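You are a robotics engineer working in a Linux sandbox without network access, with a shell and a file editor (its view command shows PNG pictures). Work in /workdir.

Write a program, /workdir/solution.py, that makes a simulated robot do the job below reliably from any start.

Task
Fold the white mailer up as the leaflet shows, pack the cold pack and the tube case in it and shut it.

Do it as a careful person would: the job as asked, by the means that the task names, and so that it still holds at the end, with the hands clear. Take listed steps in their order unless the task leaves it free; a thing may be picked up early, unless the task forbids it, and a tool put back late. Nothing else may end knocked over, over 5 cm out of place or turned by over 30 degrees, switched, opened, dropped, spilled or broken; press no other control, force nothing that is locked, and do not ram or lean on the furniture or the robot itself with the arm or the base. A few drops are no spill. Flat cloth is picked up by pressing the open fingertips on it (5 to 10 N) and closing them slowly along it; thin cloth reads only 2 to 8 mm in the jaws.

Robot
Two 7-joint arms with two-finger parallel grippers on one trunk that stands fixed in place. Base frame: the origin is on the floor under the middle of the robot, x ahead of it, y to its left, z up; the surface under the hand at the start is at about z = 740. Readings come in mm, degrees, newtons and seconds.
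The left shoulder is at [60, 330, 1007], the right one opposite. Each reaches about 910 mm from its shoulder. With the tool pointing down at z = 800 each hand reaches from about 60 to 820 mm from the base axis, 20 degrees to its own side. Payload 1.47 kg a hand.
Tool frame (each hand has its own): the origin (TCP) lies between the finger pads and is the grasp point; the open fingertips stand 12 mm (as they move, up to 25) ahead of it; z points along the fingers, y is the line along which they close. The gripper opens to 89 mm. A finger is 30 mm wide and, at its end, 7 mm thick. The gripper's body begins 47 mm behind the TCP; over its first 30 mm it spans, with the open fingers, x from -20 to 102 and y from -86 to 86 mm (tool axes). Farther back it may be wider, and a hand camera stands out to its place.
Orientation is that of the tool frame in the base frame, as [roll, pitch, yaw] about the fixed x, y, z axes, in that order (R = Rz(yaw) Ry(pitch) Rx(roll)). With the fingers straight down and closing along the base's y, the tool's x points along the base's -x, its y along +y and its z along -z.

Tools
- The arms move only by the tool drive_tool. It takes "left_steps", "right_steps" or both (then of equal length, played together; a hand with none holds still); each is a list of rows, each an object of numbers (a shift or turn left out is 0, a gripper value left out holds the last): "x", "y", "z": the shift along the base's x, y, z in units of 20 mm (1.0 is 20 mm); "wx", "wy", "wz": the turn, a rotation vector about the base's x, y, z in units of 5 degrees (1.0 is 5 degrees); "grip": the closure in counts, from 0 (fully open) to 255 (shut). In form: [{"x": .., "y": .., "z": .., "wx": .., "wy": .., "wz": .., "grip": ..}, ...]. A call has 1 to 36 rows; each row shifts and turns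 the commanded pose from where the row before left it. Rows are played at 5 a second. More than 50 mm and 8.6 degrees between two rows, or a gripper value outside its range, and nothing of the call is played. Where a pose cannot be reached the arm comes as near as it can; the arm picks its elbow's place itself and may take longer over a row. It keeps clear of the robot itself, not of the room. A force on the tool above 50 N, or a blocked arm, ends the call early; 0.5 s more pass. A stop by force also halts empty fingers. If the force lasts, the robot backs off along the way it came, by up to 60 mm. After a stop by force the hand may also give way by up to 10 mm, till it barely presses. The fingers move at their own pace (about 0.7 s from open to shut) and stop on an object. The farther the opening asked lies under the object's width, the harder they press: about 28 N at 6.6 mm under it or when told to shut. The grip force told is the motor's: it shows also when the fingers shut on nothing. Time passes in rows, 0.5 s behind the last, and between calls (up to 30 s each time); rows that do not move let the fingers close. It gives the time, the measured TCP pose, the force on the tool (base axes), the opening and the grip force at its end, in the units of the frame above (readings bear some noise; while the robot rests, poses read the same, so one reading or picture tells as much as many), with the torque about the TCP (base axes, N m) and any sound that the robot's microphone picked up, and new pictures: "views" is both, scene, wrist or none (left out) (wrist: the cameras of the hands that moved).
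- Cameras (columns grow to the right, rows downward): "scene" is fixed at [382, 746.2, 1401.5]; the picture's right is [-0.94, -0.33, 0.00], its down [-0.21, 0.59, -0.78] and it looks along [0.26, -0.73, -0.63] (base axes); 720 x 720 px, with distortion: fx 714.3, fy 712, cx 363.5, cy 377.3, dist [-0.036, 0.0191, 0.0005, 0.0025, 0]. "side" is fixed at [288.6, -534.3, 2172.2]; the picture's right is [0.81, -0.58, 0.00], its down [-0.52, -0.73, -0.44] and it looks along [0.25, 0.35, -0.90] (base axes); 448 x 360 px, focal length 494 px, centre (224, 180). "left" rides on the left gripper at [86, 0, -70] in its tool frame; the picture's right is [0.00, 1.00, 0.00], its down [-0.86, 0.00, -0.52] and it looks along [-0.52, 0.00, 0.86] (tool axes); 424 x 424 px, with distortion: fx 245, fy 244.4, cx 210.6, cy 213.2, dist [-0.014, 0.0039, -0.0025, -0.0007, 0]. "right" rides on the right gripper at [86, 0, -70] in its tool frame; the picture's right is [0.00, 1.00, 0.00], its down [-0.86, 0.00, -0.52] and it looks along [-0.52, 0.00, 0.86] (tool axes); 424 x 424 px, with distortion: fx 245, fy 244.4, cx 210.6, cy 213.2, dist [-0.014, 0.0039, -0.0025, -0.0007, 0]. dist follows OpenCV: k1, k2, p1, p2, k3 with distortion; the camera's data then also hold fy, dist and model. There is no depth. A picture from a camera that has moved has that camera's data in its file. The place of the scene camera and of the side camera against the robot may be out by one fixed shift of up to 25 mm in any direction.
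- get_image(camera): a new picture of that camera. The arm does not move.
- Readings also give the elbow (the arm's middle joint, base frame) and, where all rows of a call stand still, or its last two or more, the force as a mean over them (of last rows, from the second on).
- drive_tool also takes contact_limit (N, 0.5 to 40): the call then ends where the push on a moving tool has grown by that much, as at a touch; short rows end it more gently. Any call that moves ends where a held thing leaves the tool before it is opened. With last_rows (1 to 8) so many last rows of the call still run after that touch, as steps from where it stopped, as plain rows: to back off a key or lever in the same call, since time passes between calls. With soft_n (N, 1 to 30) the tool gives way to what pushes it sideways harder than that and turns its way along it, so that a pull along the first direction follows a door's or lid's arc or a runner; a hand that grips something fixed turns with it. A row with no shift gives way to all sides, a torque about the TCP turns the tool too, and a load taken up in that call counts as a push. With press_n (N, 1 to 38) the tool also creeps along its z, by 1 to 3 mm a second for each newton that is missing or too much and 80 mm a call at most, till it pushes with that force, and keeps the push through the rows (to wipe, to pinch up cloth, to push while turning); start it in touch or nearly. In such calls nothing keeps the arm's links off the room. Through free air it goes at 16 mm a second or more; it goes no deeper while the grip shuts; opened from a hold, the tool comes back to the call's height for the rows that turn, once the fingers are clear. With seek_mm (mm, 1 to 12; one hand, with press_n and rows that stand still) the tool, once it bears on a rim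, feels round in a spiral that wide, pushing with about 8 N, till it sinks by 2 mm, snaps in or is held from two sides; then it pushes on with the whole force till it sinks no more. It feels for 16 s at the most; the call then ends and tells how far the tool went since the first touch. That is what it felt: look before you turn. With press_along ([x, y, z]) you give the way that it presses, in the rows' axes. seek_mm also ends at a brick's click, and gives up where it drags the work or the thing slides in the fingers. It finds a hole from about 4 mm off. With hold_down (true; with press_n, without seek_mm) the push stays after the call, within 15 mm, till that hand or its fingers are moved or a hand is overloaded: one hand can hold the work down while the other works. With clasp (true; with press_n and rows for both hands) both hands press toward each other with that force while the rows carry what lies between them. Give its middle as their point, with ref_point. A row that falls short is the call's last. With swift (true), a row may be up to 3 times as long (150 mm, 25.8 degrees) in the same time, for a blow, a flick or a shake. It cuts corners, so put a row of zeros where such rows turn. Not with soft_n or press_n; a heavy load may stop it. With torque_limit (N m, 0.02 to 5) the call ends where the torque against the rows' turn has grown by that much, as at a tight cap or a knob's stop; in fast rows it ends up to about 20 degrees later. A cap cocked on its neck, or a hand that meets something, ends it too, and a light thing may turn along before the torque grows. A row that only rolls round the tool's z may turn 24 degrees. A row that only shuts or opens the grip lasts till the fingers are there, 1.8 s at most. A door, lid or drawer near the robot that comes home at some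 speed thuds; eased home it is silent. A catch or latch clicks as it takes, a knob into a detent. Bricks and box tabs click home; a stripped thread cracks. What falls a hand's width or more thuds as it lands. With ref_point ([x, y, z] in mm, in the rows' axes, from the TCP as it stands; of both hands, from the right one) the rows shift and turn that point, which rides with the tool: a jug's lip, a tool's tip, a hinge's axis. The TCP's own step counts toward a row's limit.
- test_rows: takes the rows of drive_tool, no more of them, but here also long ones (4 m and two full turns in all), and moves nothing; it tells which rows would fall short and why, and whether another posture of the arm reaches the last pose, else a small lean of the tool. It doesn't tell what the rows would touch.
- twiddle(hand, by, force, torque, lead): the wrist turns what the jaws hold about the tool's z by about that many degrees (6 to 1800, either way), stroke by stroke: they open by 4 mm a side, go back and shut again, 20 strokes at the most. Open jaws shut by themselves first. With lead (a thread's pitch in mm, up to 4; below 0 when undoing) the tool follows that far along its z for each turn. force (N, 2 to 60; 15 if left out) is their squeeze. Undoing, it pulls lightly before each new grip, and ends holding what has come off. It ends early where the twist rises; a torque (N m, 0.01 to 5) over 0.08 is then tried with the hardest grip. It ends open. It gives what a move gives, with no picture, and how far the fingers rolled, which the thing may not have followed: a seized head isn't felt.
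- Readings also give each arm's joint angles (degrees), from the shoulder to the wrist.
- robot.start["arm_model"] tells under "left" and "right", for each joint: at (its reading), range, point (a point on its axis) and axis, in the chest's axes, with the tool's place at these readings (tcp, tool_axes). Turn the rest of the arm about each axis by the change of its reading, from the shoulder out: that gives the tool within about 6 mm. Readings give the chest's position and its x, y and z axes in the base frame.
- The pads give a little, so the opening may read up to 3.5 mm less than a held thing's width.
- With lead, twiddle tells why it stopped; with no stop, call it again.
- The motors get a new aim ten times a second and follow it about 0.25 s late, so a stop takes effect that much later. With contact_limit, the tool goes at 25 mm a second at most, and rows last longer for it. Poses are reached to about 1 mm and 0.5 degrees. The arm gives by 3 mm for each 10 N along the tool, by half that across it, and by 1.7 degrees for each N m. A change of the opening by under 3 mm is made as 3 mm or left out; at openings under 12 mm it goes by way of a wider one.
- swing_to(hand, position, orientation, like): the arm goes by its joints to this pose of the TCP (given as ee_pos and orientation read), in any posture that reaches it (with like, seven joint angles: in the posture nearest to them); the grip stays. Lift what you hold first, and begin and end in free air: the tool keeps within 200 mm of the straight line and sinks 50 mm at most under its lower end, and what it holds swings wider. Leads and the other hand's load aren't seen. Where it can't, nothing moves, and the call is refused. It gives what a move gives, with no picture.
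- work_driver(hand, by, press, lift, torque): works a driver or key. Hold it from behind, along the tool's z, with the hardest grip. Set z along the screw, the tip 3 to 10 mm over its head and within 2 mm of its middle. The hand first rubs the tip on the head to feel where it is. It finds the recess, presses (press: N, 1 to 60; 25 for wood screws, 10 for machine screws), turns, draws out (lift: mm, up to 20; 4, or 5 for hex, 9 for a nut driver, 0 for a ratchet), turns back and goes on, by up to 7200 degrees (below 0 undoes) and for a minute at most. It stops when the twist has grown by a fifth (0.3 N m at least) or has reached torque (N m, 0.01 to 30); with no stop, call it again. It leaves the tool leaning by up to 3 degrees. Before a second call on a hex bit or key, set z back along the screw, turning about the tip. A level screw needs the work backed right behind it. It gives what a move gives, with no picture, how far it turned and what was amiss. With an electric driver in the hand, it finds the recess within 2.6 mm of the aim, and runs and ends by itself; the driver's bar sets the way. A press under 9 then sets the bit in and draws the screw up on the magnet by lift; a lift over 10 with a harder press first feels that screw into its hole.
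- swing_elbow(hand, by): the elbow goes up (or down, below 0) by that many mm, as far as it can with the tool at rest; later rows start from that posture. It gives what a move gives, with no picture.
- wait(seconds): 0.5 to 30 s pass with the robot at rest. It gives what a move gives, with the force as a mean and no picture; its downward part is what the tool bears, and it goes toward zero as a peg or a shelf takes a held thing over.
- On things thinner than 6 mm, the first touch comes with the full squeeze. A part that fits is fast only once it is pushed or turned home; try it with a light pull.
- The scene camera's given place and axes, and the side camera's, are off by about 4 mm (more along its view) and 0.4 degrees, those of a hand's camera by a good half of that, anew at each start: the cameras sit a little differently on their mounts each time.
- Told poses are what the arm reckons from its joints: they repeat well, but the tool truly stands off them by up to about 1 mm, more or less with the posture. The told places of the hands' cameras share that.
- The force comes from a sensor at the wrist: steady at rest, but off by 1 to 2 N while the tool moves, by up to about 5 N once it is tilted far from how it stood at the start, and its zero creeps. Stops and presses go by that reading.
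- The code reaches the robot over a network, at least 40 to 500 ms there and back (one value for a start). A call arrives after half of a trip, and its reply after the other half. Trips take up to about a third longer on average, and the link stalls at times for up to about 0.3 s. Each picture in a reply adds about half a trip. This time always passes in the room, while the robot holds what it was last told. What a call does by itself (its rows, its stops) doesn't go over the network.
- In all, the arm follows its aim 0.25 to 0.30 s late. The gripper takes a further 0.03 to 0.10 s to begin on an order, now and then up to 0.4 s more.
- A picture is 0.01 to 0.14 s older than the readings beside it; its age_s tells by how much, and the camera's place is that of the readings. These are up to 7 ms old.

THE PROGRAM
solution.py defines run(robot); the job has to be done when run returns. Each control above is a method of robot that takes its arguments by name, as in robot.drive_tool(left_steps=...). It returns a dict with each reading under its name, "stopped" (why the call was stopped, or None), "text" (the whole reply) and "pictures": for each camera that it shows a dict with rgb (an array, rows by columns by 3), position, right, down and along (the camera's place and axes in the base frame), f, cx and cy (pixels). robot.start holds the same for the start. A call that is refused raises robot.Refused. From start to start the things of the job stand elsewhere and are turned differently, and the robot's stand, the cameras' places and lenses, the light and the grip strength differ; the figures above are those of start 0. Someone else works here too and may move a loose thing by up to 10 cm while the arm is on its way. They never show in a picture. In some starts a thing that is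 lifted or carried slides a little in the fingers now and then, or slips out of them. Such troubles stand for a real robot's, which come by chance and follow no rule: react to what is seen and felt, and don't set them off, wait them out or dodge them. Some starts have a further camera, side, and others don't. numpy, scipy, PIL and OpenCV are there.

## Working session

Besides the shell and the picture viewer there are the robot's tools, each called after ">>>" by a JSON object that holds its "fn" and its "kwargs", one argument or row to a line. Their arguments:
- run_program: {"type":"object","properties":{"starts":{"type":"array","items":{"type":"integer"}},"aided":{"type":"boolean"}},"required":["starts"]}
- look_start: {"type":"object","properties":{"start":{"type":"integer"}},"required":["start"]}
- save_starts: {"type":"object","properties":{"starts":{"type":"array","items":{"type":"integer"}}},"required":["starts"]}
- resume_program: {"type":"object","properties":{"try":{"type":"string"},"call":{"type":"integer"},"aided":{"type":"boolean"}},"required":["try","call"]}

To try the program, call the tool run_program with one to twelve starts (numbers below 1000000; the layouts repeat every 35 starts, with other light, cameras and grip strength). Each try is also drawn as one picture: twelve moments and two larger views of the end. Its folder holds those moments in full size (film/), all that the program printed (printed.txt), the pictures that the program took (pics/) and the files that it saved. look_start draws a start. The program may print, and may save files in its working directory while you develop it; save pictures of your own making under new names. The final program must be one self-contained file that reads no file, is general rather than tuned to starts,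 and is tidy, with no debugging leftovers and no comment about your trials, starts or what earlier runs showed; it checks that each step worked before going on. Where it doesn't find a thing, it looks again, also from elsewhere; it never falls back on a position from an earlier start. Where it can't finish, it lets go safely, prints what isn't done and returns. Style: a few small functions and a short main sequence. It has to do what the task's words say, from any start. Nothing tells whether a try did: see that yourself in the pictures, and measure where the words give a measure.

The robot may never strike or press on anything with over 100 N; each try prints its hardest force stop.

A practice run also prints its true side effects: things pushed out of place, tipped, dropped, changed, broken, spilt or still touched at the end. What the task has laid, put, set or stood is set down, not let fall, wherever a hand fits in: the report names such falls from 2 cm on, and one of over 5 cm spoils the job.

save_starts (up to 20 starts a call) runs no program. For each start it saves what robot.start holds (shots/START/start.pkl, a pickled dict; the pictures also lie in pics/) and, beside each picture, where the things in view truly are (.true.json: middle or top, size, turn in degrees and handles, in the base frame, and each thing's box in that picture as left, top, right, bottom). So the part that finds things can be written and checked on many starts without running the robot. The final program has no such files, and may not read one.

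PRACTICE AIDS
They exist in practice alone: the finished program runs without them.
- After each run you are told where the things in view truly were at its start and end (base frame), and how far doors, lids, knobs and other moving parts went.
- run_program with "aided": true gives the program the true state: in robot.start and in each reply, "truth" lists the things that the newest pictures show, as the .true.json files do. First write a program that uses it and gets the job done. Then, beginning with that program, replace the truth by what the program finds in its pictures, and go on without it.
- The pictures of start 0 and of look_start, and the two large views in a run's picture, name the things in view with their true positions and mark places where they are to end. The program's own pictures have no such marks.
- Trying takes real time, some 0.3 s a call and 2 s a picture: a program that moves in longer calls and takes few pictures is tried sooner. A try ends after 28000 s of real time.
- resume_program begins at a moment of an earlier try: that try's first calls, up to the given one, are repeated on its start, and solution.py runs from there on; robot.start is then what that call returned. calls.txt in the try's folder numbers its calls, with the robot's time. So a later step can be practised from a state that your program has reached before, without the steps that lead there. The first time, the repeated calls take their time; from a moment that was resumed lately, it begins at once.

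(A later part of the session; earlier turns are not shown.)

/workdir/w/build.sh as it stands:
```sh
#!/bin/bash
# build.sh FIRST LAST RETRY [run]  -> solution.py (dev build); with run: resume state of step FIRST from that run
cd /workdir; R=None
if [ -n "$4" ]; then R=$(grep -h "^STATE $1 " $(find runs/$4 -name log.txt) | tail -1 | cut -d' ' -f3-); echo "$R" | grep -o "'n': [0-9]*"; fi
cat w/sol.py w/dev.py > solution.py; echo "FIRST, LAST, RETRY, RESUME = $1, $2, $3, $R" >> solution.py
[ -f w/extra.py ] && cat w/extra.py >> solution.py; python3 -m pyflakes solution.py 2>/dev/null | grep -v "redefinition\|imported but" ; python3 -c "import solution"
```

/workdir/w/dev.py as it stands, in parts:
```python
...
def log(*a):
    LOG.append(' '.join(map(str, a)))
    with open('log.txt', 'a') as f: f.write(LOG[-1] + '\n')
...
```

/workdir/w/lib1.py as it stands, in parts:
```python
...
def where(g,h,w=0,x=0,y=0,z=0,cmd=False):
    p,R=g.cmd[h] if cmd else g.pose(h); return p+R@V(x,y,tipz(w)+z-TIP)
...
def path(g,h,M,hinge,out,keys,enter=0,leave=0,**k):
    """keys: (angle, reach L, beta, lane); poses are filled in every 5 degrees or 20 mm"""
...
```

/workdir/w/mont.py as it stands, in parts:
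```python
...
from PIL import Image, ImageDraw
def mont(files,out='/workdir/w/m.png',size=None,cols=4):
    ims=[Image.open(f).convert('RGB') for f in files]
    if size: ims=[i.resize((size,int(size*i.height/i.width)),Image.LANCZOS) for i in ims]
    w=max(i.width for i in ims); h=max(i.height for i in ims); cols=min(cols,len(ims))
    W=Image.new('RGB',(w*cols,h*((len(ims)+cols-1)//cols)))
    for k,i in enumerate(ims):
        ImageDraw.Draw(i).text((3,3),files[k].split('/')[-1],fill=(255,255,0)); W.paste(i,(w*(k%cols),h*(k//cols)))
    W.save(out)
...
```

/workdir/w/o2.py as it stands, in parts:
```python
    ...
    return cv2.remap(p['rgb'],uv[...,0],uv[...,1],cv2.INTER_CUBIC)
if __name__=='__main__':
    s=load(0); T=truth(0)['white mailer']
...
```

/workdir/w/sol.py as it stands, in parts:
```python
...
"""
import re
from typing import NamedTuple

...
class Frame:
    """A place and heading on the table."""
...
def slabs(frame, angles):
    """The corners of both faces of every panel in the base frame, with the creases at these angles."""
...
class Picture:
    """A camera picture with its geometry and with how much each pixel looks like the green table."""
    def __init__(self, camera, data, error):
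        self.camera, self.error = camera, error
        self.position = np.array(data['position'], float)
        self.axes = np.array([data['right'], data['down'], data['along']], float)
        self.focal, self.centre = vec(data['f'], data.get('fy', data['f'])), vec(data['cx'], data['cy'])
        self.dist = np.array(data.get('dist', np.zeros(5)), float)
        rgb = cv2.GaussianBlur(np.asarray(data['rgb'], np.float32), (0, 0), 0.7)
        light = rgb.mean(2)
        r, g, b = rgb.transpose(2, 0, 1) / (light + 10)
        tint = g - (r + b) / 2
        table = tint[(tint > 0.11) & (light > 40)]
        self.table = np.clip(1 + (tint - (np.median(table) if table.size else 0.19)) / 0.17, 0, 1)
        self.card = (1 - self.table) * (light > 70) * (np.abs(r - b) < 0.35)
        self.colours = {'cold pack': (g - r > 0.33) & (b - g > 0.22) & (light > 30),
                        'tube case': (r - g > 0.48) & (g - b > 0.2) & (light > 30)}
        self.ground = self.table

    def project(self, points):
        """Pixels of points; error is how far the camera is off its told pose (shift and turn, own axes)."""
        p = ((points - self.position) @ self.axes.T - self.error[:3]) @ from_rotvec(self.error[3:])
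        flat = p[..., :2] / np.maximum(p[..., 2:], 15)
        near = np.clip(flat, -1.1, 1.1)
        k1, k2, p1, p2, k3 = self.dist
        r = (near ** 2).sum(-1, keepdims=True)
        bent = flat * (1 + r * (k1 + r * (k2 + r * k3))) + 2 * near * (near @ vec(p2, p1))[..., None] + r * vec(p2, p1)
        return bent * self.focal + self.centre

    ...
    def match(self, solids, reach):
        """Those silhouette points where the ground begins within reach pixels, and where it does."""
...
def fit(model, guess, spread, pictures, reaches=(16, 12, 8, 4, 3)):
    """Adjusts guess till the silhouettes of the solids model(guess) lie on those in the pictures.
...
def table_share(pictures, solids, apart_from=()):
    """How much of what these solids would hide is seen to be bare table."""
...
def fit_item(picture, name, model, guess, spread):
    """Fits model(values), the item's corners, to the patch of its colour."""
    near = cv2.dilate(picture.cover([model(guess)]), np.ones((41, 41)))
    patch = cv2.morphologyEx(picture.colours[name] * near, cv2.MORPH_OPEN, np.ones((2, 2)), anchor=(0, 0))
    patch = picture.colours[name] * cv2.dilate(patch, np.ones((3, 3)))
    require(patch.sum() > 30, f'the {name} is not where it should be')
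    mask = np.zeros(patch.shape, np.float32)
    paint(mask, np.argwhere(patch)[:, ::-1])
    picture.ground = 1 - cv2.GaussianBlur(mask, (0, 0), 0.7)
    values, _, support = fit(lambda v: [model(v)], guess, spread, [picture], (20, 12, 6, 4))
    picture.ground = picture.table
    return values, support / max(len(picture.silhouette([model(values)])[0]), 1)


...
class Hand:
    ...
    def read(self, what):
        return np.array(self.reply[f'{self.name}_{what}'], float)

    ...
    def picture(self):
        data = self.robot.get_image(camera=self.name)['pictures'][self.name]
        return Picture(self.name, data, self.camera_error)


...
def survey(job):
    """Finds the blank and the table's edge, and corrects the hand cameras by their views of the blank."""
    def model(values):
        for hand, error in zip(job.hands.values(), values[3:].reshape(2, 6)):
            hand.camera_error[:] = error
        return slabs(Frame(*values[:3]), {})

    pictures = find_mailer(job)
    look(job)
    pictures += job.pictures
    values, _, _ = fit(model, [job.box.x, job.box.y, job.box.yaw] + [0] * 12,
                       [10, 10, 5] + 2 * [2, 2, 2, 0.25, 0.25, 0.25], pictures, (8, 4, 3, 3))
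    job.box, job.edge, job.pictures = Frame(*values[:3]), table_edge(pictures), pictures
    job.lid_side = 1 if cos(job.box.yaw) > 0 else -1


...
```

```bash
cd /workdir && ls w/extra.py 2>/dev/null; w/build.sh 0 14 False; tail -1 solution.py
```

```text
FIRST, LAST, RETRY, RESUME = 0, 14, False, None
```

>>> {"fn": "run_program", "kwargs": {
  "starts": [3],
  "aided": true
}}

```text
start 3: the program ran to its end; ended at 99 s after 61 calls; force stops 0; side effects: none; picture: runs/049_start3/film.png
truly, at the start (base frame, mm): white mailer middle [531.0, 42.0, 741.0], turned -79.0 degrees; cold pack middle [663.0, 307.0, 748.0], turned -65.0 degrees; white mailer inside top [535.0, 43.0, 743.0], turned -79.0 degrees; tube case middle [711.0, -303.0, 751.0], turned -125.0 degrees
truly, at the end (base frame, mm): white mailer middle [531.0, 42.0, 741.0], turned -79.0 degrees; cold pack middle [663.0, 307.0, 748.0], turned -65.0 degrees; white mailer inside top [535.0, 43.0, 743.0], turned -79.0 degrees; tube case middle [711.0, -303.0, 751.0], turned -125.0 degrees; white mailer left inner wall middle [492.0, 233.0, 741.0], turned to 0.0 degrees (shut 90.0, open 0.0); white mailer left wall top middle [499.0, 199.0, 741.0], turned to 0.0 degrees (shut 90.0, open 0.0); white mailer right inner wall middle [569.0, -148.0, 741.0], turned to 0.0 degrees (shut 90.0, open 0.0); white mailer right wall top middle [562.0, -114.0, 741.0], turned to 0.0 degrees (shut 90.0, open 0.0); white mailer right front ear middle [471.0, -86.0, 741.0], turned to -0.0 degrees (shut 90.0, open 0.0); white mailer left outer wall middle [506.0, 165.0, 741.0], turned to -0.0 degrees (shut 90.0, open 0.0); white mailer right outer wall middle [555.0, -80.0, 741.0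], turned to -0.0 degrees (shut 90.0, open 0.0); white mailer left back ear middle [590.0, 171.0, 741.0], turned to 0.0 degrees (shut 90.0, open 0.0); white mailer left front ear middle [426.0, 137.0, 741.0], turned to -0.0 degrees (shut 90.0, open 0.0); white mailer right back ear middle [636.0, -52.0, 741.0], turned to 0.0 degrees (shut 90.0, open 0.0); white mailer left lid wing middle [676.0, 179.0, 741.0], turned to 0.0 degrees (shut 90.0, open 0.0); white mailer front wall middle [447.0, 26.0, 741.0], turned to 0.0 degrees (shut 90.0, open 0.0)
truly, parts that move: white mailer left inner wall turns from 90 (shut) to 0 (open) degrees: 0 at the start, 0 to 0 on the way, 0 at the end; white mailer left wall top turns from 90 (shut) to 0 (open) degrees: 0 at the start, 0 to 0 on the way, 0 at the end; white mailer left back ear turns from 90 (shut) to 0 (open) degrees: 0 at the start, 0 to 0 on the way, 0 at the end; white mailer left outer wall turns from 90 (shut) to 0 (open) degrees: -0 at the start, -0 to -0 on the way, -0 at the end; white mailer left lid wing turns from 90 (shut) to 0 (open) degrees: 0 at the start, 0 to 0 on the way, 0 at the end; white mailer left front ear turns from 90 (shut) to 0 (open) degrees: -0 at the start, -0 to -0 on the way, -0 at the end; white mailer back wall turns from 90 (shut) to 0 (open) degrees: -0 at the start, -0 to -0 on the way, -0 at the end; white mailer lid turns from 90 (shut) to 0 (open) degrees: -0 at the start, -0 to -0 on the way, -0 at the end
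survey: the mailer does not look as it should
survey: the mailer does not look as it should
survey: the mailer does not look as it should
FAIL [] Trouble('survey') | require(tries_left, step.__name__.replace('_', ' '))
```

```bash
cd /workdir && f=$(find runs/049_start3 -name log.txt); echo $f; cut -c1-220 $f | head -40; ls runs/049_start3 runs/049_start3/pics | head -60
```

```text
runs/049_start3/log.txt
   #1 swing t4 l [ 552  300 1082] F[-0.1  0.  -0.4] w88.7 J[  5 -13  -1 118  -2  55   5] 
   #2 swing t7 r [ 551 -299 1083] F[-0.1  0.4  0.2] w88.7 J[  7 -13  -2 118  -2  55   5] 
   #3 drive t10 l [ 552  300 1082] F[ 0.1  0.  -0.1] w0.0 J[  5 -13  -1 118  -2  55   5] r [ 552 -300 1083] F[-0.1  0.1 -0.1] w0.0 J[  7 -13  -2 118  -2  55   5] 
  fit #5 ok [532.6  44.6 281.2] moved [0.6 0.6 1.2] err [1.6 2.6 0.2] sd [0.4 0.6 0.2] n 189 sh 0.002 
   #6 drive t15 l [502 249 964] F[-0.2  0.  -0.2] w0.0 J[  1  -4   5 123  12  61  90] r [ 502 -160  964] F[-0.1  0.   0.2] w0.0 J[  8  -1   9 120  12  59 101] 
  fit #8 BAD [529.4  46.4 281.3] moved [-3.2  1.8  0.1] err [-1.6  4.4  0.3] sd [0.4 0.5 0.1] n 225 sh 0.049 
  fit #8 BAD [529.4  46.4 281.3] moved [-2.6  2.4  0.1] err  sd [0.4 0.5 0.1] n 224 sh 0.049 
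   #9 wait t18 l [502 249 964] F[-0.1 -0.1 -0.1] w0.0 J[  1  -4   5 123  12  61  90] r [ 503 -160  964] F[0.  0.  0.2] w0.0 J[  8  -1   9 120  12  59 101] 
   #10 drive t20 l [502 249 964] F[-0.1  0.  -0.2] w13.9 J[  1  -4   5 123  12  61  90] 
   #11 drive t22 l [ 503  260 1023] F[-0.1  0.  -0.2] w13.9 J[  0  -7   4 116  11  71  91] 
   #12 drive t23 l [ 503  259 1023] F[ 0.   0.1 -0.2] w13.9 J[  0  -7   4 116  11  71  91] 
   #13 wait t24 l [ 503  259 1023] F[ 0.1  0.  -0.2] w13.9 J[  0  -7   4 116  11  71  91] r [ 503 -160  964] F[-0.1  0.1  0.1] w0.0 J[  8  -1   9 120  12  59 101] 
   #14 drive t26 r [ 503 -160  964] F[0.  0.  0.1] w13.9 J[  8  -1   9 120  12  59 101] 
   #15 drive t28 r [ 503 -171 1023] F[-0.1  0.   0. ] w13.9 J[  7  -4   8 113  11  68 101] 
   #16 drive t29 r [ 503 -170 1023] F[-0.1  0.3 -0.1] w13.9 J[  7  -4   8 113  11  68 101] 
   #17 swing t32 r [ 551 -300 1082] F[-0.4  0.4  0.1] w13.9 J[  6 -13  -2 118  -2  55   5] 
   #18 swing t35 l [ 552  300 1082] F[ 0.   0.1 -0.3] w13.9 J[  5 -13   0 118  -2  55   5] 
   #19 drive t37 l [ 552  300 1082] F[-0.1  0.  -0.3] w0.0 J[  5 -13   0 118  -2  55   5] r [ 552 -300 1082] F[-0.2  0.3 -0.1] w0.0 J[  6 -13  -2 118  -2  55   5] 
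  fit #21 ok [532.7  44.9 281.2] moved [0.7 0.9 1.2] err [1.7 2.9 0.2] sd [0.4 0.6 0.2] n 186 sh 0.002 
   #22 swing t40 l [ 552  300 1082] F[-0.2 -0.1 -0.3] w0.0 J[  5 -13   0 118  -2  55   5] 
   #23 swing t42 r [ 552 -300 1082] F[-0.2  0.1 -0.1] w0.0 J[  6 -13  -2 118  -2  55   5] 
   #24 drive t43 l [ 552  300 1082] F[-0.1  0.  -0.3] w0.0 J[  5 -13   0 118  -2  55   5] r [ 552 -300 1082] F[-0.1  0.2 -0.1] w0.0 J[  6 -13  -2 118  -2  55   5] 
  fit #26 ok [532.7  45.  281.2] moved [0.7 1.  1.2] err [1.7 3.  0.2] sd [0.4 0.6 0.2] n 186 sh 0.002 
   #27 drive t49 l [502 249 964] F[ 0.1  0.2 -0.3] w0.0 J[  0  -4   5 123  12  61  90] r [ 502 -159  964] F[-0.1 -0.1  0.1] w0.0 J[  7  -1  10 120  11  59 101] 
  fit #29 BAD [529.5  46.1 281.3] moved [-3.2  1.1  0.1] err [-1.5  4.1  0.3] sd [0.4 0.5 0.1] n 230 sh 0.053 
  fit #29 BAD [529.5  46.1 281.3] moved [-2.5  2.1  0.1] err  sd [0.4 0.5 0.1] n 230 sh 0.053 
   #30 wait t52 l [502 249 964] F[ 0.1  0.1 -0.3] w0.0 J[  0  -4   5 123  12  61  90] r [ 502 -159  964] F[-0.1  0.1  0. ] w0.0 J[  7  -1  10 120  11  59 101] 
   #31 drive t54 l [502 249 964] F[ 0.1  0.1 -0.3] w13.9 J[  0  -4   5 123  12  61  90] 
   #32 drive t56 l [ 503  260 1023] F[ 0.3  0.1 -0.4] w13.9 J[  0  -7   4 116  11  70  90] 
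   #33 drive t57 l [ 502  259 1023] F[ 0.1  0.  -0.2] w13.9 J[  0  -7   4 116  11  70  90] 
   #34 wait t58 l [ 502  259 1023] F[-0.1 -0.1 -0.3] w13.9 J[  0  -7   4 116  11  70  90] r [ 502 -160  964] F[-0.1  0.1  0.1] w0.0 J[  7  -1  10 120  11  59 101] 
   #35 drive t60 r [ 502 -160  964] F[ 0.   0.1 -0.1] w13.9 J[  7  -1  10 120  11  59 101] 
   #36 drive t62 r [ 503 -169 1023] F[-0.3  0.3 -0.3] w13.9 J[  6  -4   9 113  11  68 101] 
   #37 drive t63 r [ 503 -169 1023] F[ 0.   0.2 -0.1] w13.9 J[  6  -4   9 113  11  68 101] 
   #38 swing t66 r [ 552 -300 1082] F[-0.1  0.3 -0.1] w13.9 J[  6 -13  -2 118  -2  55   5] 
   #39 swing t69 l [ 552  300 1083] F[ 0.1  0.1 -0.4] w13.9 J[  4 -13   0 118  -2  55   5] 
   #40 drive t71 l [ 552  300 1083] F[ 0.   0.1 -0.4] w0.0 J[  4 -13   0 118  -2  55   5] r [ 552 -300 1083] F[-0.2  0.4  0.1] w0.0 J[  6 -13  -2 118  -2  55   5] 
  fit #42 ok [532.6  44.7 281.2] moved [0.6 0.7 1.2] err [1.6 2.7 0.2] sd [0.4 0.6 0.2] n 184 sh 0.002 
   #43 swing t74 l [ 552  300 1083] F[-0.1  0.  -0.4] w0.0 J[  4 -13   0 118  -2  55   5] 
   #44 swing t75 r [ 552 -300 1083] F[-0.1  0.4  0.1] w0.0 J[  6 -13  -2 118  -2  55   5] 
runs/049_start3:
calls.txt
film
film.png
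fit005_15.pkl
fit008_15.pkl
fit021_15.pkl
fit026_15.pkl
fit029_15.pkl
fit042_15.pkl
fit047_15.pkl
fit050_15.pkl
log.txt
pics
printed.txt
solution.py

runs/049_start3/pics:
000_left.json
000_left.png
000_right.json
000_right.png
000_scene.json
000_scene.png
000_side.json
000_side.png
005_left.json
005_left.png
006_right.json
006_right.png
009_left.json
009_left.png
010_right.json
010_right.png
025_left.json
025_left.png
027_right.json
027_right.png
032_left.json
032_left.png
033_right.json
033_right.png
036_left.json
036_left.png
037_right.json
037_right.png
052_left.json
052_left.png
054_right.json
054_right.png
059_left.json
059_left.png
060_right.json
060_right.png
063_left.json
063_left.png
064_right.json
064_right.png
075_scene.json
075_scene.png
```

```bash
cd /workdir && cat > w/vf.py <<'E'
"""vf.py fit.pkl [size] -> w/m.png : refit and overlay"""
import sys, pickle, importlib.util, numpy as np, cv2
sys.path.insert(0, '/workdir/w')
import sol as S
def load(f):
    d = pickle.load(open(f, 'rb')); pics = [S.Picture(c, data, e) for c, data, e in d['pics']]
    return d, pics
def refit(d, pics):
    folds = d['folds']
    model = lambda v: S.slabs(S.Frame(*v[:3]), dict(zip(folds, v[3:])))
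    a, sp = zip(*folds.values()); k = d['slack']
    v, doubt, n = S.fit(model, (*d['box'], *a), (k, k, k / 2, *sp), pics)
    return v, doubt, n, model
def draw(d, pics, solids, k=1.5, mask=False):
    out = []
    for (c, data, e), p in zip(d['pics'], pics):
        im = np.array(data['rgb'])[..., ::-1].copy()
        if mask: im = np.repeat((p.table * 255).astype(np.uint8)[..., None], 3, 2)
        im = cv2.resize(im, None, fx=k, fy=k, interpolation=cv2.INTER_CUBIC)
        for s in solids:
            h = cv2.convexHull(np.clip((p.project(s) + .5) * k - .5, -4000, 4000).astype(np.float32))
            cv2.polylines(im, [np.round(h * 16).astype(np.int32)], True, (0, 0, 255), 1, cv2.LINE_AA, 4)
        for q in p.match(solids, 3)[4]: cv2.circle(im, tuple(np.round((q + .5) * k - .5).astype(int).tolist()), 1, (255, 0, 0), -1)
        out.append(im)
    return np.hstack(out)
if __name__ == '__main__':
    rows = []
    for f in [a for a in sys.argv[1:] if a.endswith('pkl')]:
        d, pics = load(f); v, doubt, n, model = refit(d, pics)
        print(np.round(v[:3], 1), np.round(doubt[:3], 1), n, S.table_share(pics, model(v)), {k: round(a) for k, a in zip(d['folds'], v[3:]) if abs(a) > 3})
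        rows.append(draw(d, pics[-2:], model(v)) if len(pics) <= 2 else draw(d, pics, model(v), 0.75))
        if 'mask' in sys.argv: rows.append(draw(d, pics, model(v), mask=True))
    w = max(r.shape[1] for r in rows)
    cv2.imwrite('/workdir/w/m.png', np.vstack([np.pad(r, ((0, 0), (0, w - r.shape[1]), (0, 0))) for r in rows]))
E
python3 w/vf.py runs/049_start3/fit008_15.pkl mask
```

```text
[529.4  46.4 281.3] [0.4 0.5 0.1] 224 0.04942301503379155 {}
```

View /workdir/w/m.png

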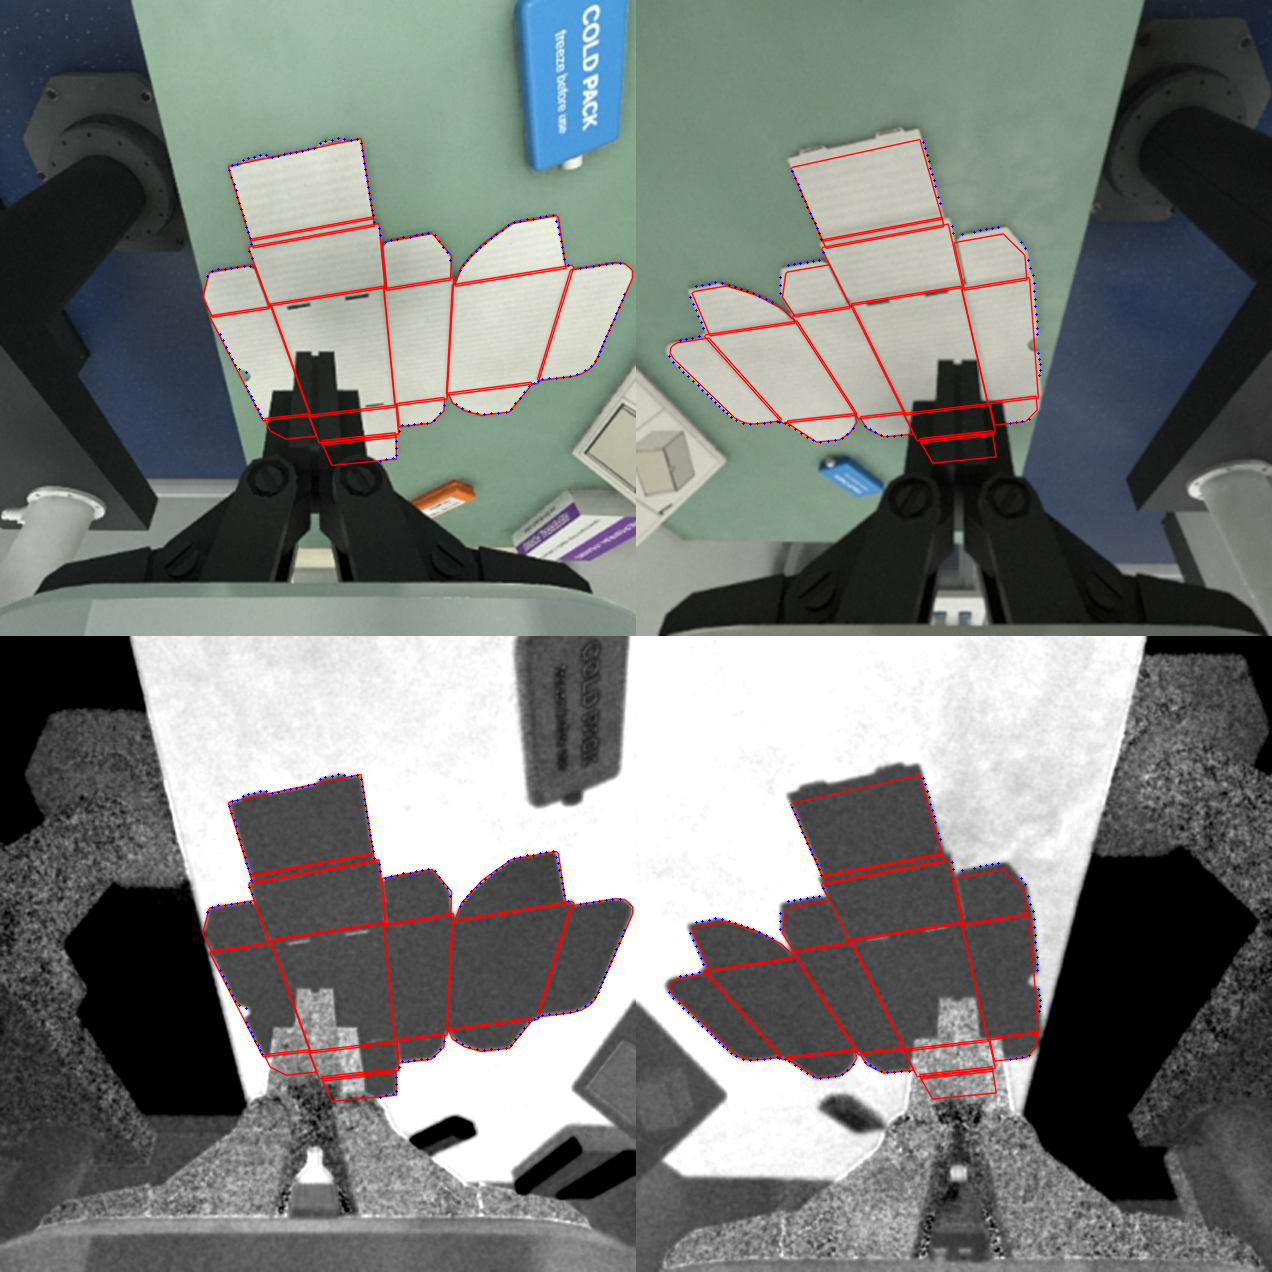

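```bash
cd /workdir && python3 - <<'E'
import re
s=open('w/sol.py').read()
old=s[s.index("        table = tint[(tint > 0.11)"):s.index("    def project(self, points):")]
new='''        green = (tint > 0.11) & (light > 50)
        table_tint, table_light = (np.median(tint[green]), np.median(light[green])) if green.any() else (0.19, 150)
        dark = light < 0.3 * table_light
        self.table = np.clip(1 + (tint - table_tint) / 0.17, 0, 1) * ~dark
        self.card = (1 - self.table) * (light > 70) * (np.abs(r - b) < 0.35)
        self.colours = {'cold pack': (g - r > 0.33) & (b - g > 0.22) & (light > 30),
                        'tube case': (r - g > 0.48) & (g - b > 0.2) & (light > 30)}
        self.ground = np.where(dark, np.nan, self.table)

'''
s=s.replace(old,new)
s=s.replace('''    picture.ground = 1 - cv2.GaussianBlur(mask, (0, 0), 0.7)
    values, _, support = fit(lambda v: [model(v)], guess, spread, [picture], (20, 12, 6, 4))
    picture.ground = picture.table
''','''    picture = copy.copy(picture)
    picture.ground = 1 - cv2.GaussianBlur(mask, (0, 0), 0.7)
    values, _, support = fit(lambda v: [model(v)], guess, spread, [picture], (20, 12, 6, 4))
''').replace("import re\n","import copy\nimport re\n",1)
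open('w/sol.py','w').write(s)
E
python3 w/vf.py runs/049_start3/fit008_15.pkl; cat > w/t5.py <<'E'
import sys; sys.path.insert(0,'w')
import numpy as np, sol as S, vf
np.set_printoptions(precision=2, suppress=True, linewidth=200)
d1,p1=vf.load(sys.argv[1]); d2,p2=vf.load(sys.argv[2])
err={'left':np.zeros(6),'right':np.zeros(6)}
pics=p1+p2
for p in pics: p.error=err[p.camera]
def model(v):
    err['left'][:]=v[3:9]; err['right'][:]=v[9:]
    return S.slabs(S.Frame(*v[:3]),{})
m=d2['truth']['white mailer']; print(m['centre'],m['yaw'])
for sp in ([2,2,2,.25,.25,.25],[2,2,3,.3,.3,.3],[4,4,4,.6,.6,.6]):
    v,sd,n=S.fit(model,list(d2['box'])+[0]*12,[10,10,5]+2*sp,pics,(8,4,3,3))
    print(v,sd,n)
E
python3 w/t5.py runs/049_start3/fit005_15.pkl runs/049_start3/fit008_15.pkl
```

```text
[529.4  46.4 281.3] [0.4 0.5 0.1] 224 0.0011183283289417244 {}Traceback (most recent call last):
  File "/workdir/w/t5.py", line 11, in <module>
    m=d2['truth']['white mailer']; print(m['centre'],m['yaw'])
      ~~~~~~~~~~~^^^^^^^^^^^^^^^^
KeyError: 'white mailer'
```

```bash
cd /workdir && sed -i "s/m=d2\['truth'\]/m=d1['truth']/" w/t5.py && python3 w/t5.py runs/049_start3/fit005_15.pkl runs/049_start3/fit008_15.pkl; python3 w/vf.py runs/049_start3/fit005_15.pkl
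```

```text
[531.0, 42.0, 741.0] -79.0
[530.3   42.92 281.42  -0.2    3.12   0.45   0.02   0.15  -0.    -1.58   1.63   4.92   0.15  -0.18   0.09] [0.35 0.45 0.13 1.04 1.03 0.77 0.13 0.14 0.13 1.08 1.16 0.93 0.14 0.15 0.13] 533
[530.26  42.91 281.4   -0.32   3.14   0.59   0.03   0.17   0.02  -0.85   1.91   6.18   0.17  -0.31   0.1 ] [0.35 0.45 0.13 1.1  1.06 0.83 0.14 0.15 0.14 1.13 1.17 0.97 0.15 0.16 0.14] 541
[530.33  42.83 281.39  -0.44   4.12   0.82   0.17   0.2    0.03  -0.35   3.04   6.6    0.32  -0.4    0.16] [0.38 0.51 0.15 1.45 1.31 0.98 0.18 0.2  0.16 1.48 1.49 1.11 0.19 0.2  0.15] 543
[532.6  44.6 281.2] [0.4 0.6 0.2] 189 0.0020997976558622534 {}
```

View /workdir/w/m.png

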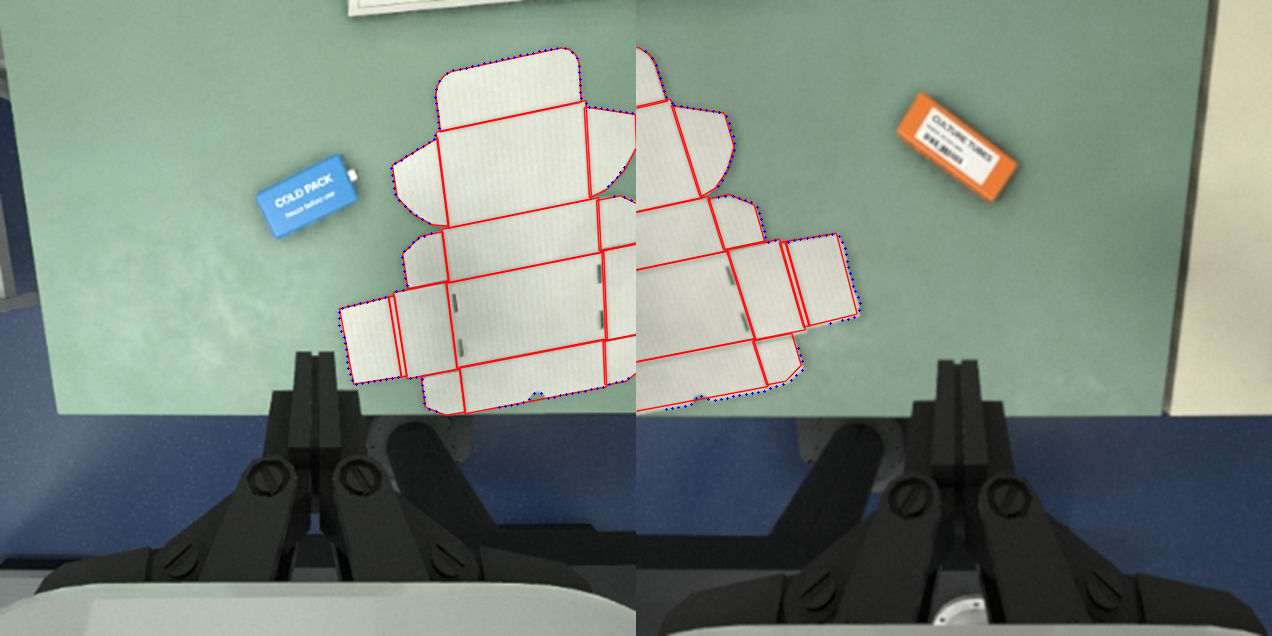

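```bash
cd /workdir && sed -i 's/2 \* \[2, 2, 2, 0.25, 0.25, 0.25\]/2 * [2, 2, 3.5, 0.3, 0.3, 0.3]/' w/sol.py && w/build.sh 0 14 False; cat > w/lg.sh <<'E'
#!/bin/bash
# lg.sh run [pattern] : compact log
cd /workdir; for r in runs/$1*; do echo "== $r"; grep -v "^STATE\|^   #" $r/log.txt | cut -c1-${2:-210}; done
E
chmod +x w/lg.sh
```

```text
(no output)
```

>>> {"fn": "run_program", "kwargs": {
  "starts": [3],
  "aided": true
}}

```text
start 3: the program ran to its end; ended at 236 s after 94 calls; force stops 1, the hardest at 50 N; side effects: mailer is still touched; picture: runs/050_start3/film.png
truly, at the start (base frame, mm): white mailer middle [531.0, 42.0, 741.0], turned -79.0 degrees; cold pack middle [663.0, 307.0, 748.0], turned -65.0 degrees; white mailer inside top [535.0, 43.0, 743.0], turned -79.0 degrees; tube case middle [711.0, -303.0, 751.0], turned -125.0 degrees
truly, at the end (base frame, mm): white mailer middle [447.0, -86.0, 741.0], turned 4.0 degrees; cold pack middle [659.0, 351.0, 748.0], turned -66.0 degrees; white mailer inside top [447.0, -82.0, 743.0], turned 4.0 degrees; tube case middle [711.0, -303.0, 751.0], turned -125.0 degrees; white mailer back wall middle [442.0, -25.0, 772.0], turned to 78.2 degrees (shut 90.0, open 0.0); white mailer left front ear middle [339.0, -178.0, 742.0], turned to 0.0 degrees (shut 90.0, open 0.0); white mailer front wall middle [453.0, -171.0, 742.0], turned to 1.2 degrees (shut 90.0, open 0.0); white mailer right back ear middle [556.0, -17.0, 771.0], turned to -1.0 degrees (shut 90.0, open 0.0); white mailer lid middle [441.0, -9.0, 855.0], turned to 0.9 degrees (shut 90.0, open 0.0); white mailer right outer wall middle [571.0, -77.0, 742.0], turned to 0.1 degrees (shut 90.0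, open 0.0); white mailer right front ear middle [566.0, -161.0, 742.0], turned to 0.0 degrees (shut 90.0, open 0.0); white mailer left back ear middle [329.0, -33.0, 771.0], turned to -1.0 degrees (shut 90.0, open 0.0); white mailer right lid wing middle [546.0, -2.0, 855.0], turned to 0.3 degrees (shut 90.0, open 0.0); white mailer left outer wall middle [322.0, -94.0, 741.0], turned to -0.4 degrees (shut 90.0, open 0.0); white mailer right wall top middle [606.0, -74.0, 742.0], turned to -0.0 degrees (shut 90.0, open 0.0); white mailer left lid wing middle [336.0, -17.0, 855.0], turned to 0.1 degrees (shut 90.0, open 0.0)
truly, parts that move: white mailer left inner wall turns from 90 (shut) to 0 (open) degrees: 0 at the start, 0 to 0 on the way, -0 at the end; white mailer left wall top turns from 90 (shut) to 0 (open) degrees: 0 at the start, 0 to 0 on the way, 0 at the end; white mailer left back ear turns from 90 (shut) to 0 (open) degrees: 0 at the start, -11 to 0.2 on the way, -1 at the end; white mailer left outer wall turns from 90 (shut) to 0 (open) degrees: -0 at the start, -0.4 to -0 on the way, -0.4 at the end; white mailer left lid wing turns from 90 (shut) to 0 (open) degrees: 0 at the start, 0 to 0.2 on the way, 0.1 at the end; white mailer left front ear turns from 90 (shut) to 0 (open) degrees: -0 at the start, -0 to 0.1 on the way, 0 at the end; white mailer back wall turns from 90 (shut) to 0 (open) degrees: -0 at the start, -0.1 to 140.1 on the way, 78.2 at the end; white mailer lid turns from 90 (shut) to 0 (open) degrees: -0 at the start, -0.1 to 5.8 on the way, 0.9 at the end
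FAIL ['STEP 3 raise_front_wall call 83 t 214.6'] Trouble('stopped in row 5 (right hand): the force on the tool passed its limit at 50 N (the readings are from after the stop); the commanded pose is now the measured one') | require(not stop or 'left the tool' in stop and not carrying, stop)
```

```bash
cd /workdir && w/lg.sh 050 160 | grep -v "^  File\|^    "; grep "^   #" runs/050_start3/log.txt | tail -12 | cut -c1-200
```

```text
== runs/050_start3
  fit #5 ok [532.6  44.6 281.2] moved [0.6 0.6 1.2] err [1.6 2.6 0.2] sd [0.4 0.6 0.2] n 189 sh 0.002 
  fit #8 ok [529.4  46.5 281.3] moved [-3.2  1.9  0.1] err [-1.6  4.5  0.3] sd [0.4 0.5 0.1] n 225 sh 0.001 
survey [530.3  42.9 281.4] edge 393.5 s 1 [array([-0.3,  3.2,  0.7,  0. ,  0.2,  0. ]), array([-0.7,  1.9,  6.4,  0.2, -0.3,  0.1])]
STEP 0 set_aside call 8 t 14.9
  item cold pack [660.6 316.8 115.5] None
  item cold pack [665.  305.3 114.5] ([663.0, 307.0, 748.0], -65.0, 0)
  in hand [-1.6  3.9  4.5] est [660.7 346.5 757.2] ([659.0, 350.0, 765.0], -65.0, 0)
  item cold pack [660.2 349.7 114.6] ([659.0, 351.0, 748.0], -66.0, 0)
STEP 1 set_aside call 22 t 37.8
  item tube case None ([711.0, -303.0, 751.0], -125.0, 0)
  item tube case [ 706.9 -303.6   54.9] ([711.0, -303.0, 751.0], -125.0, 0)
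STEP 2 raise_back_wall call 27 t 46.3
  fit #32 ok [530.5  42.8 281.4] moved [ 0.3 -0.2  0. ] err [-0.5  0.8  0.4] sd [0.3 0.3 0.1] n 316 sh 0.001 
  fit #40 ok [552.2 -36.8 333.7] moved [ 22.7 -19.6   4.2] err [ 0.2  0.2 -0.3] sd [0.5 0.3 0.1] n 307 sh 0.002 
  fit #47 ok [543.9 -93.6 364.2] moved [ 15.4 -13.6   1.2] err [0.9 0.4 0.2] sd [0.5 0.2 0.1] n 290 sh 0.002 
  fit #54 ok [468.4 -85.3 362. ] moved [-16.    0.6  -1. ] err [1.4 0.7 0. ] sd [0.6 0.2 0.1] n 223 sh 0.002 
  fit #61 ok [428.3 -78.7 362.4] moved [-10.2   1.3  -0.6] err [1.3 0.3 0.4] sd [0.6 0.3 0.2] n 209 sh 0.001 
  fit #68 ok [442.4 -80.4 363.4] moved [ 4.  -0.4  0.4] err [0.4 0.6 0.4] sd [0.6 0.3 0.2] n 218 sh 0.001 
  fit #73 ok [443.5 -80.4 363.5] moved [1.1 0.  0. ] err [1.5 0.6 0.5] sd [0.8 0.4 0.2] n 130 sh 0.000 
  fit #83 ok [445.1 -83.2 363.6] moved [ 1.5 -2.8  0.1] err [ 1.1  0.8 -0.4] sd [0.6 0.5 0.3] n 191 sh 0.002 BW=82/82
STEP 3 raise_front_wall call 83 t 214.6
  fit #89 ok [448.  -83.4 363.6] moved [ 3.  -0.2  0. ] err [ 2.   1.6 -0.4] sd [1.1 0.9 0.4] n 77 sh 0.004 BW=78/79
FAIL Traceback (most recent call last):
<run_path>.Trouble: stopped in row 5 (right hand): the force on the tool passed its limit at 50 N (the readings are from after the stop); the commanded pose is 

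truth {'WM': None, 'CP': None, 'I': None, 'TC': None, 'BW': 78.2, 'FW': 1.2, 'RBE': -1.0, 'LID': 0.9, 'ROW': 0.1, 'RFE': 0.0, 'LBE': -1.0, 'RLW': 0.3, 'LOW': -0
   #77 drive t171 l [423 -54 795] F[-0.7  9.3  3.2] w0.0 J[-10  33  56 132  59   4 -19] 
   #78 wait t202 l [423 -57 796] F[-0.3  6.2  2.7] w0.0 J[-10  33  57 132  59   3 -20] r [ 433 -140  763] F[-0.1 -4.2 19.6] w0.0 J[-98 -73 101 142 115 113 -57] 
   #79 drive t208 l [412  94 936] F[ 0.   0.6 -0.3] w0.0 J[-32 -21  47 144  67  59 -23] 
   #80 drive t211 r [ 430 -183  883] F[-0.2  0.1 -0.3] w0.0 J[-99 -69  79 142  96 123 -54] 
   #81 drive t215 l [413 124 964] F[-0.1  0.  -0.1] w0.0 J[-51 -40  64 130  47  75  82] r [ 414 -285  963] F[ 0.  -0.1 -0.6] w0.0 J[-98 -86  56 132  69 120  36] 
   #84 drive t220 l [ 459  -74 1053] F[-0.5  0.1  0.1] w0.0 J[-86 -30 112  82  31  85  26] 
   #85 drive t223 l [459 -73 778] F[-0.1  0.   0.1] w0.0 J[-109  -36  151  106   28   43   26] 
   #86 drive t224 l [459 -73 768] F[-0.6  0.   0.7] w0.0 J[-111  -36  153  106   27   41   26] 
   #87 drive t226 l [461 -74 767] F[-5.6  4.  19.4] w0.0 J[-111  -37  153  106   28   41   26] 
   #88 drive t227 r [ 415 -287  964] F[-0.1 -0.1 -0.5] w0.0 J[-98 -85  56 132  69 119  36] 
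   #90 swing t232 r [ 368 -252  893] F[-0.1  0.1 -0.1] w0.0 J[ 52 -36 -62 155  12  50 -15] 
   #91 drive t234 r [ 369 -253  731] F[ 0.  -0.1 -0.4] w0.0 J[ 102  -36 -117  155   16   22  -35] stopped in row 5 (right hand): the force on the tool passed its limit at 50 N (the readings are from a
```

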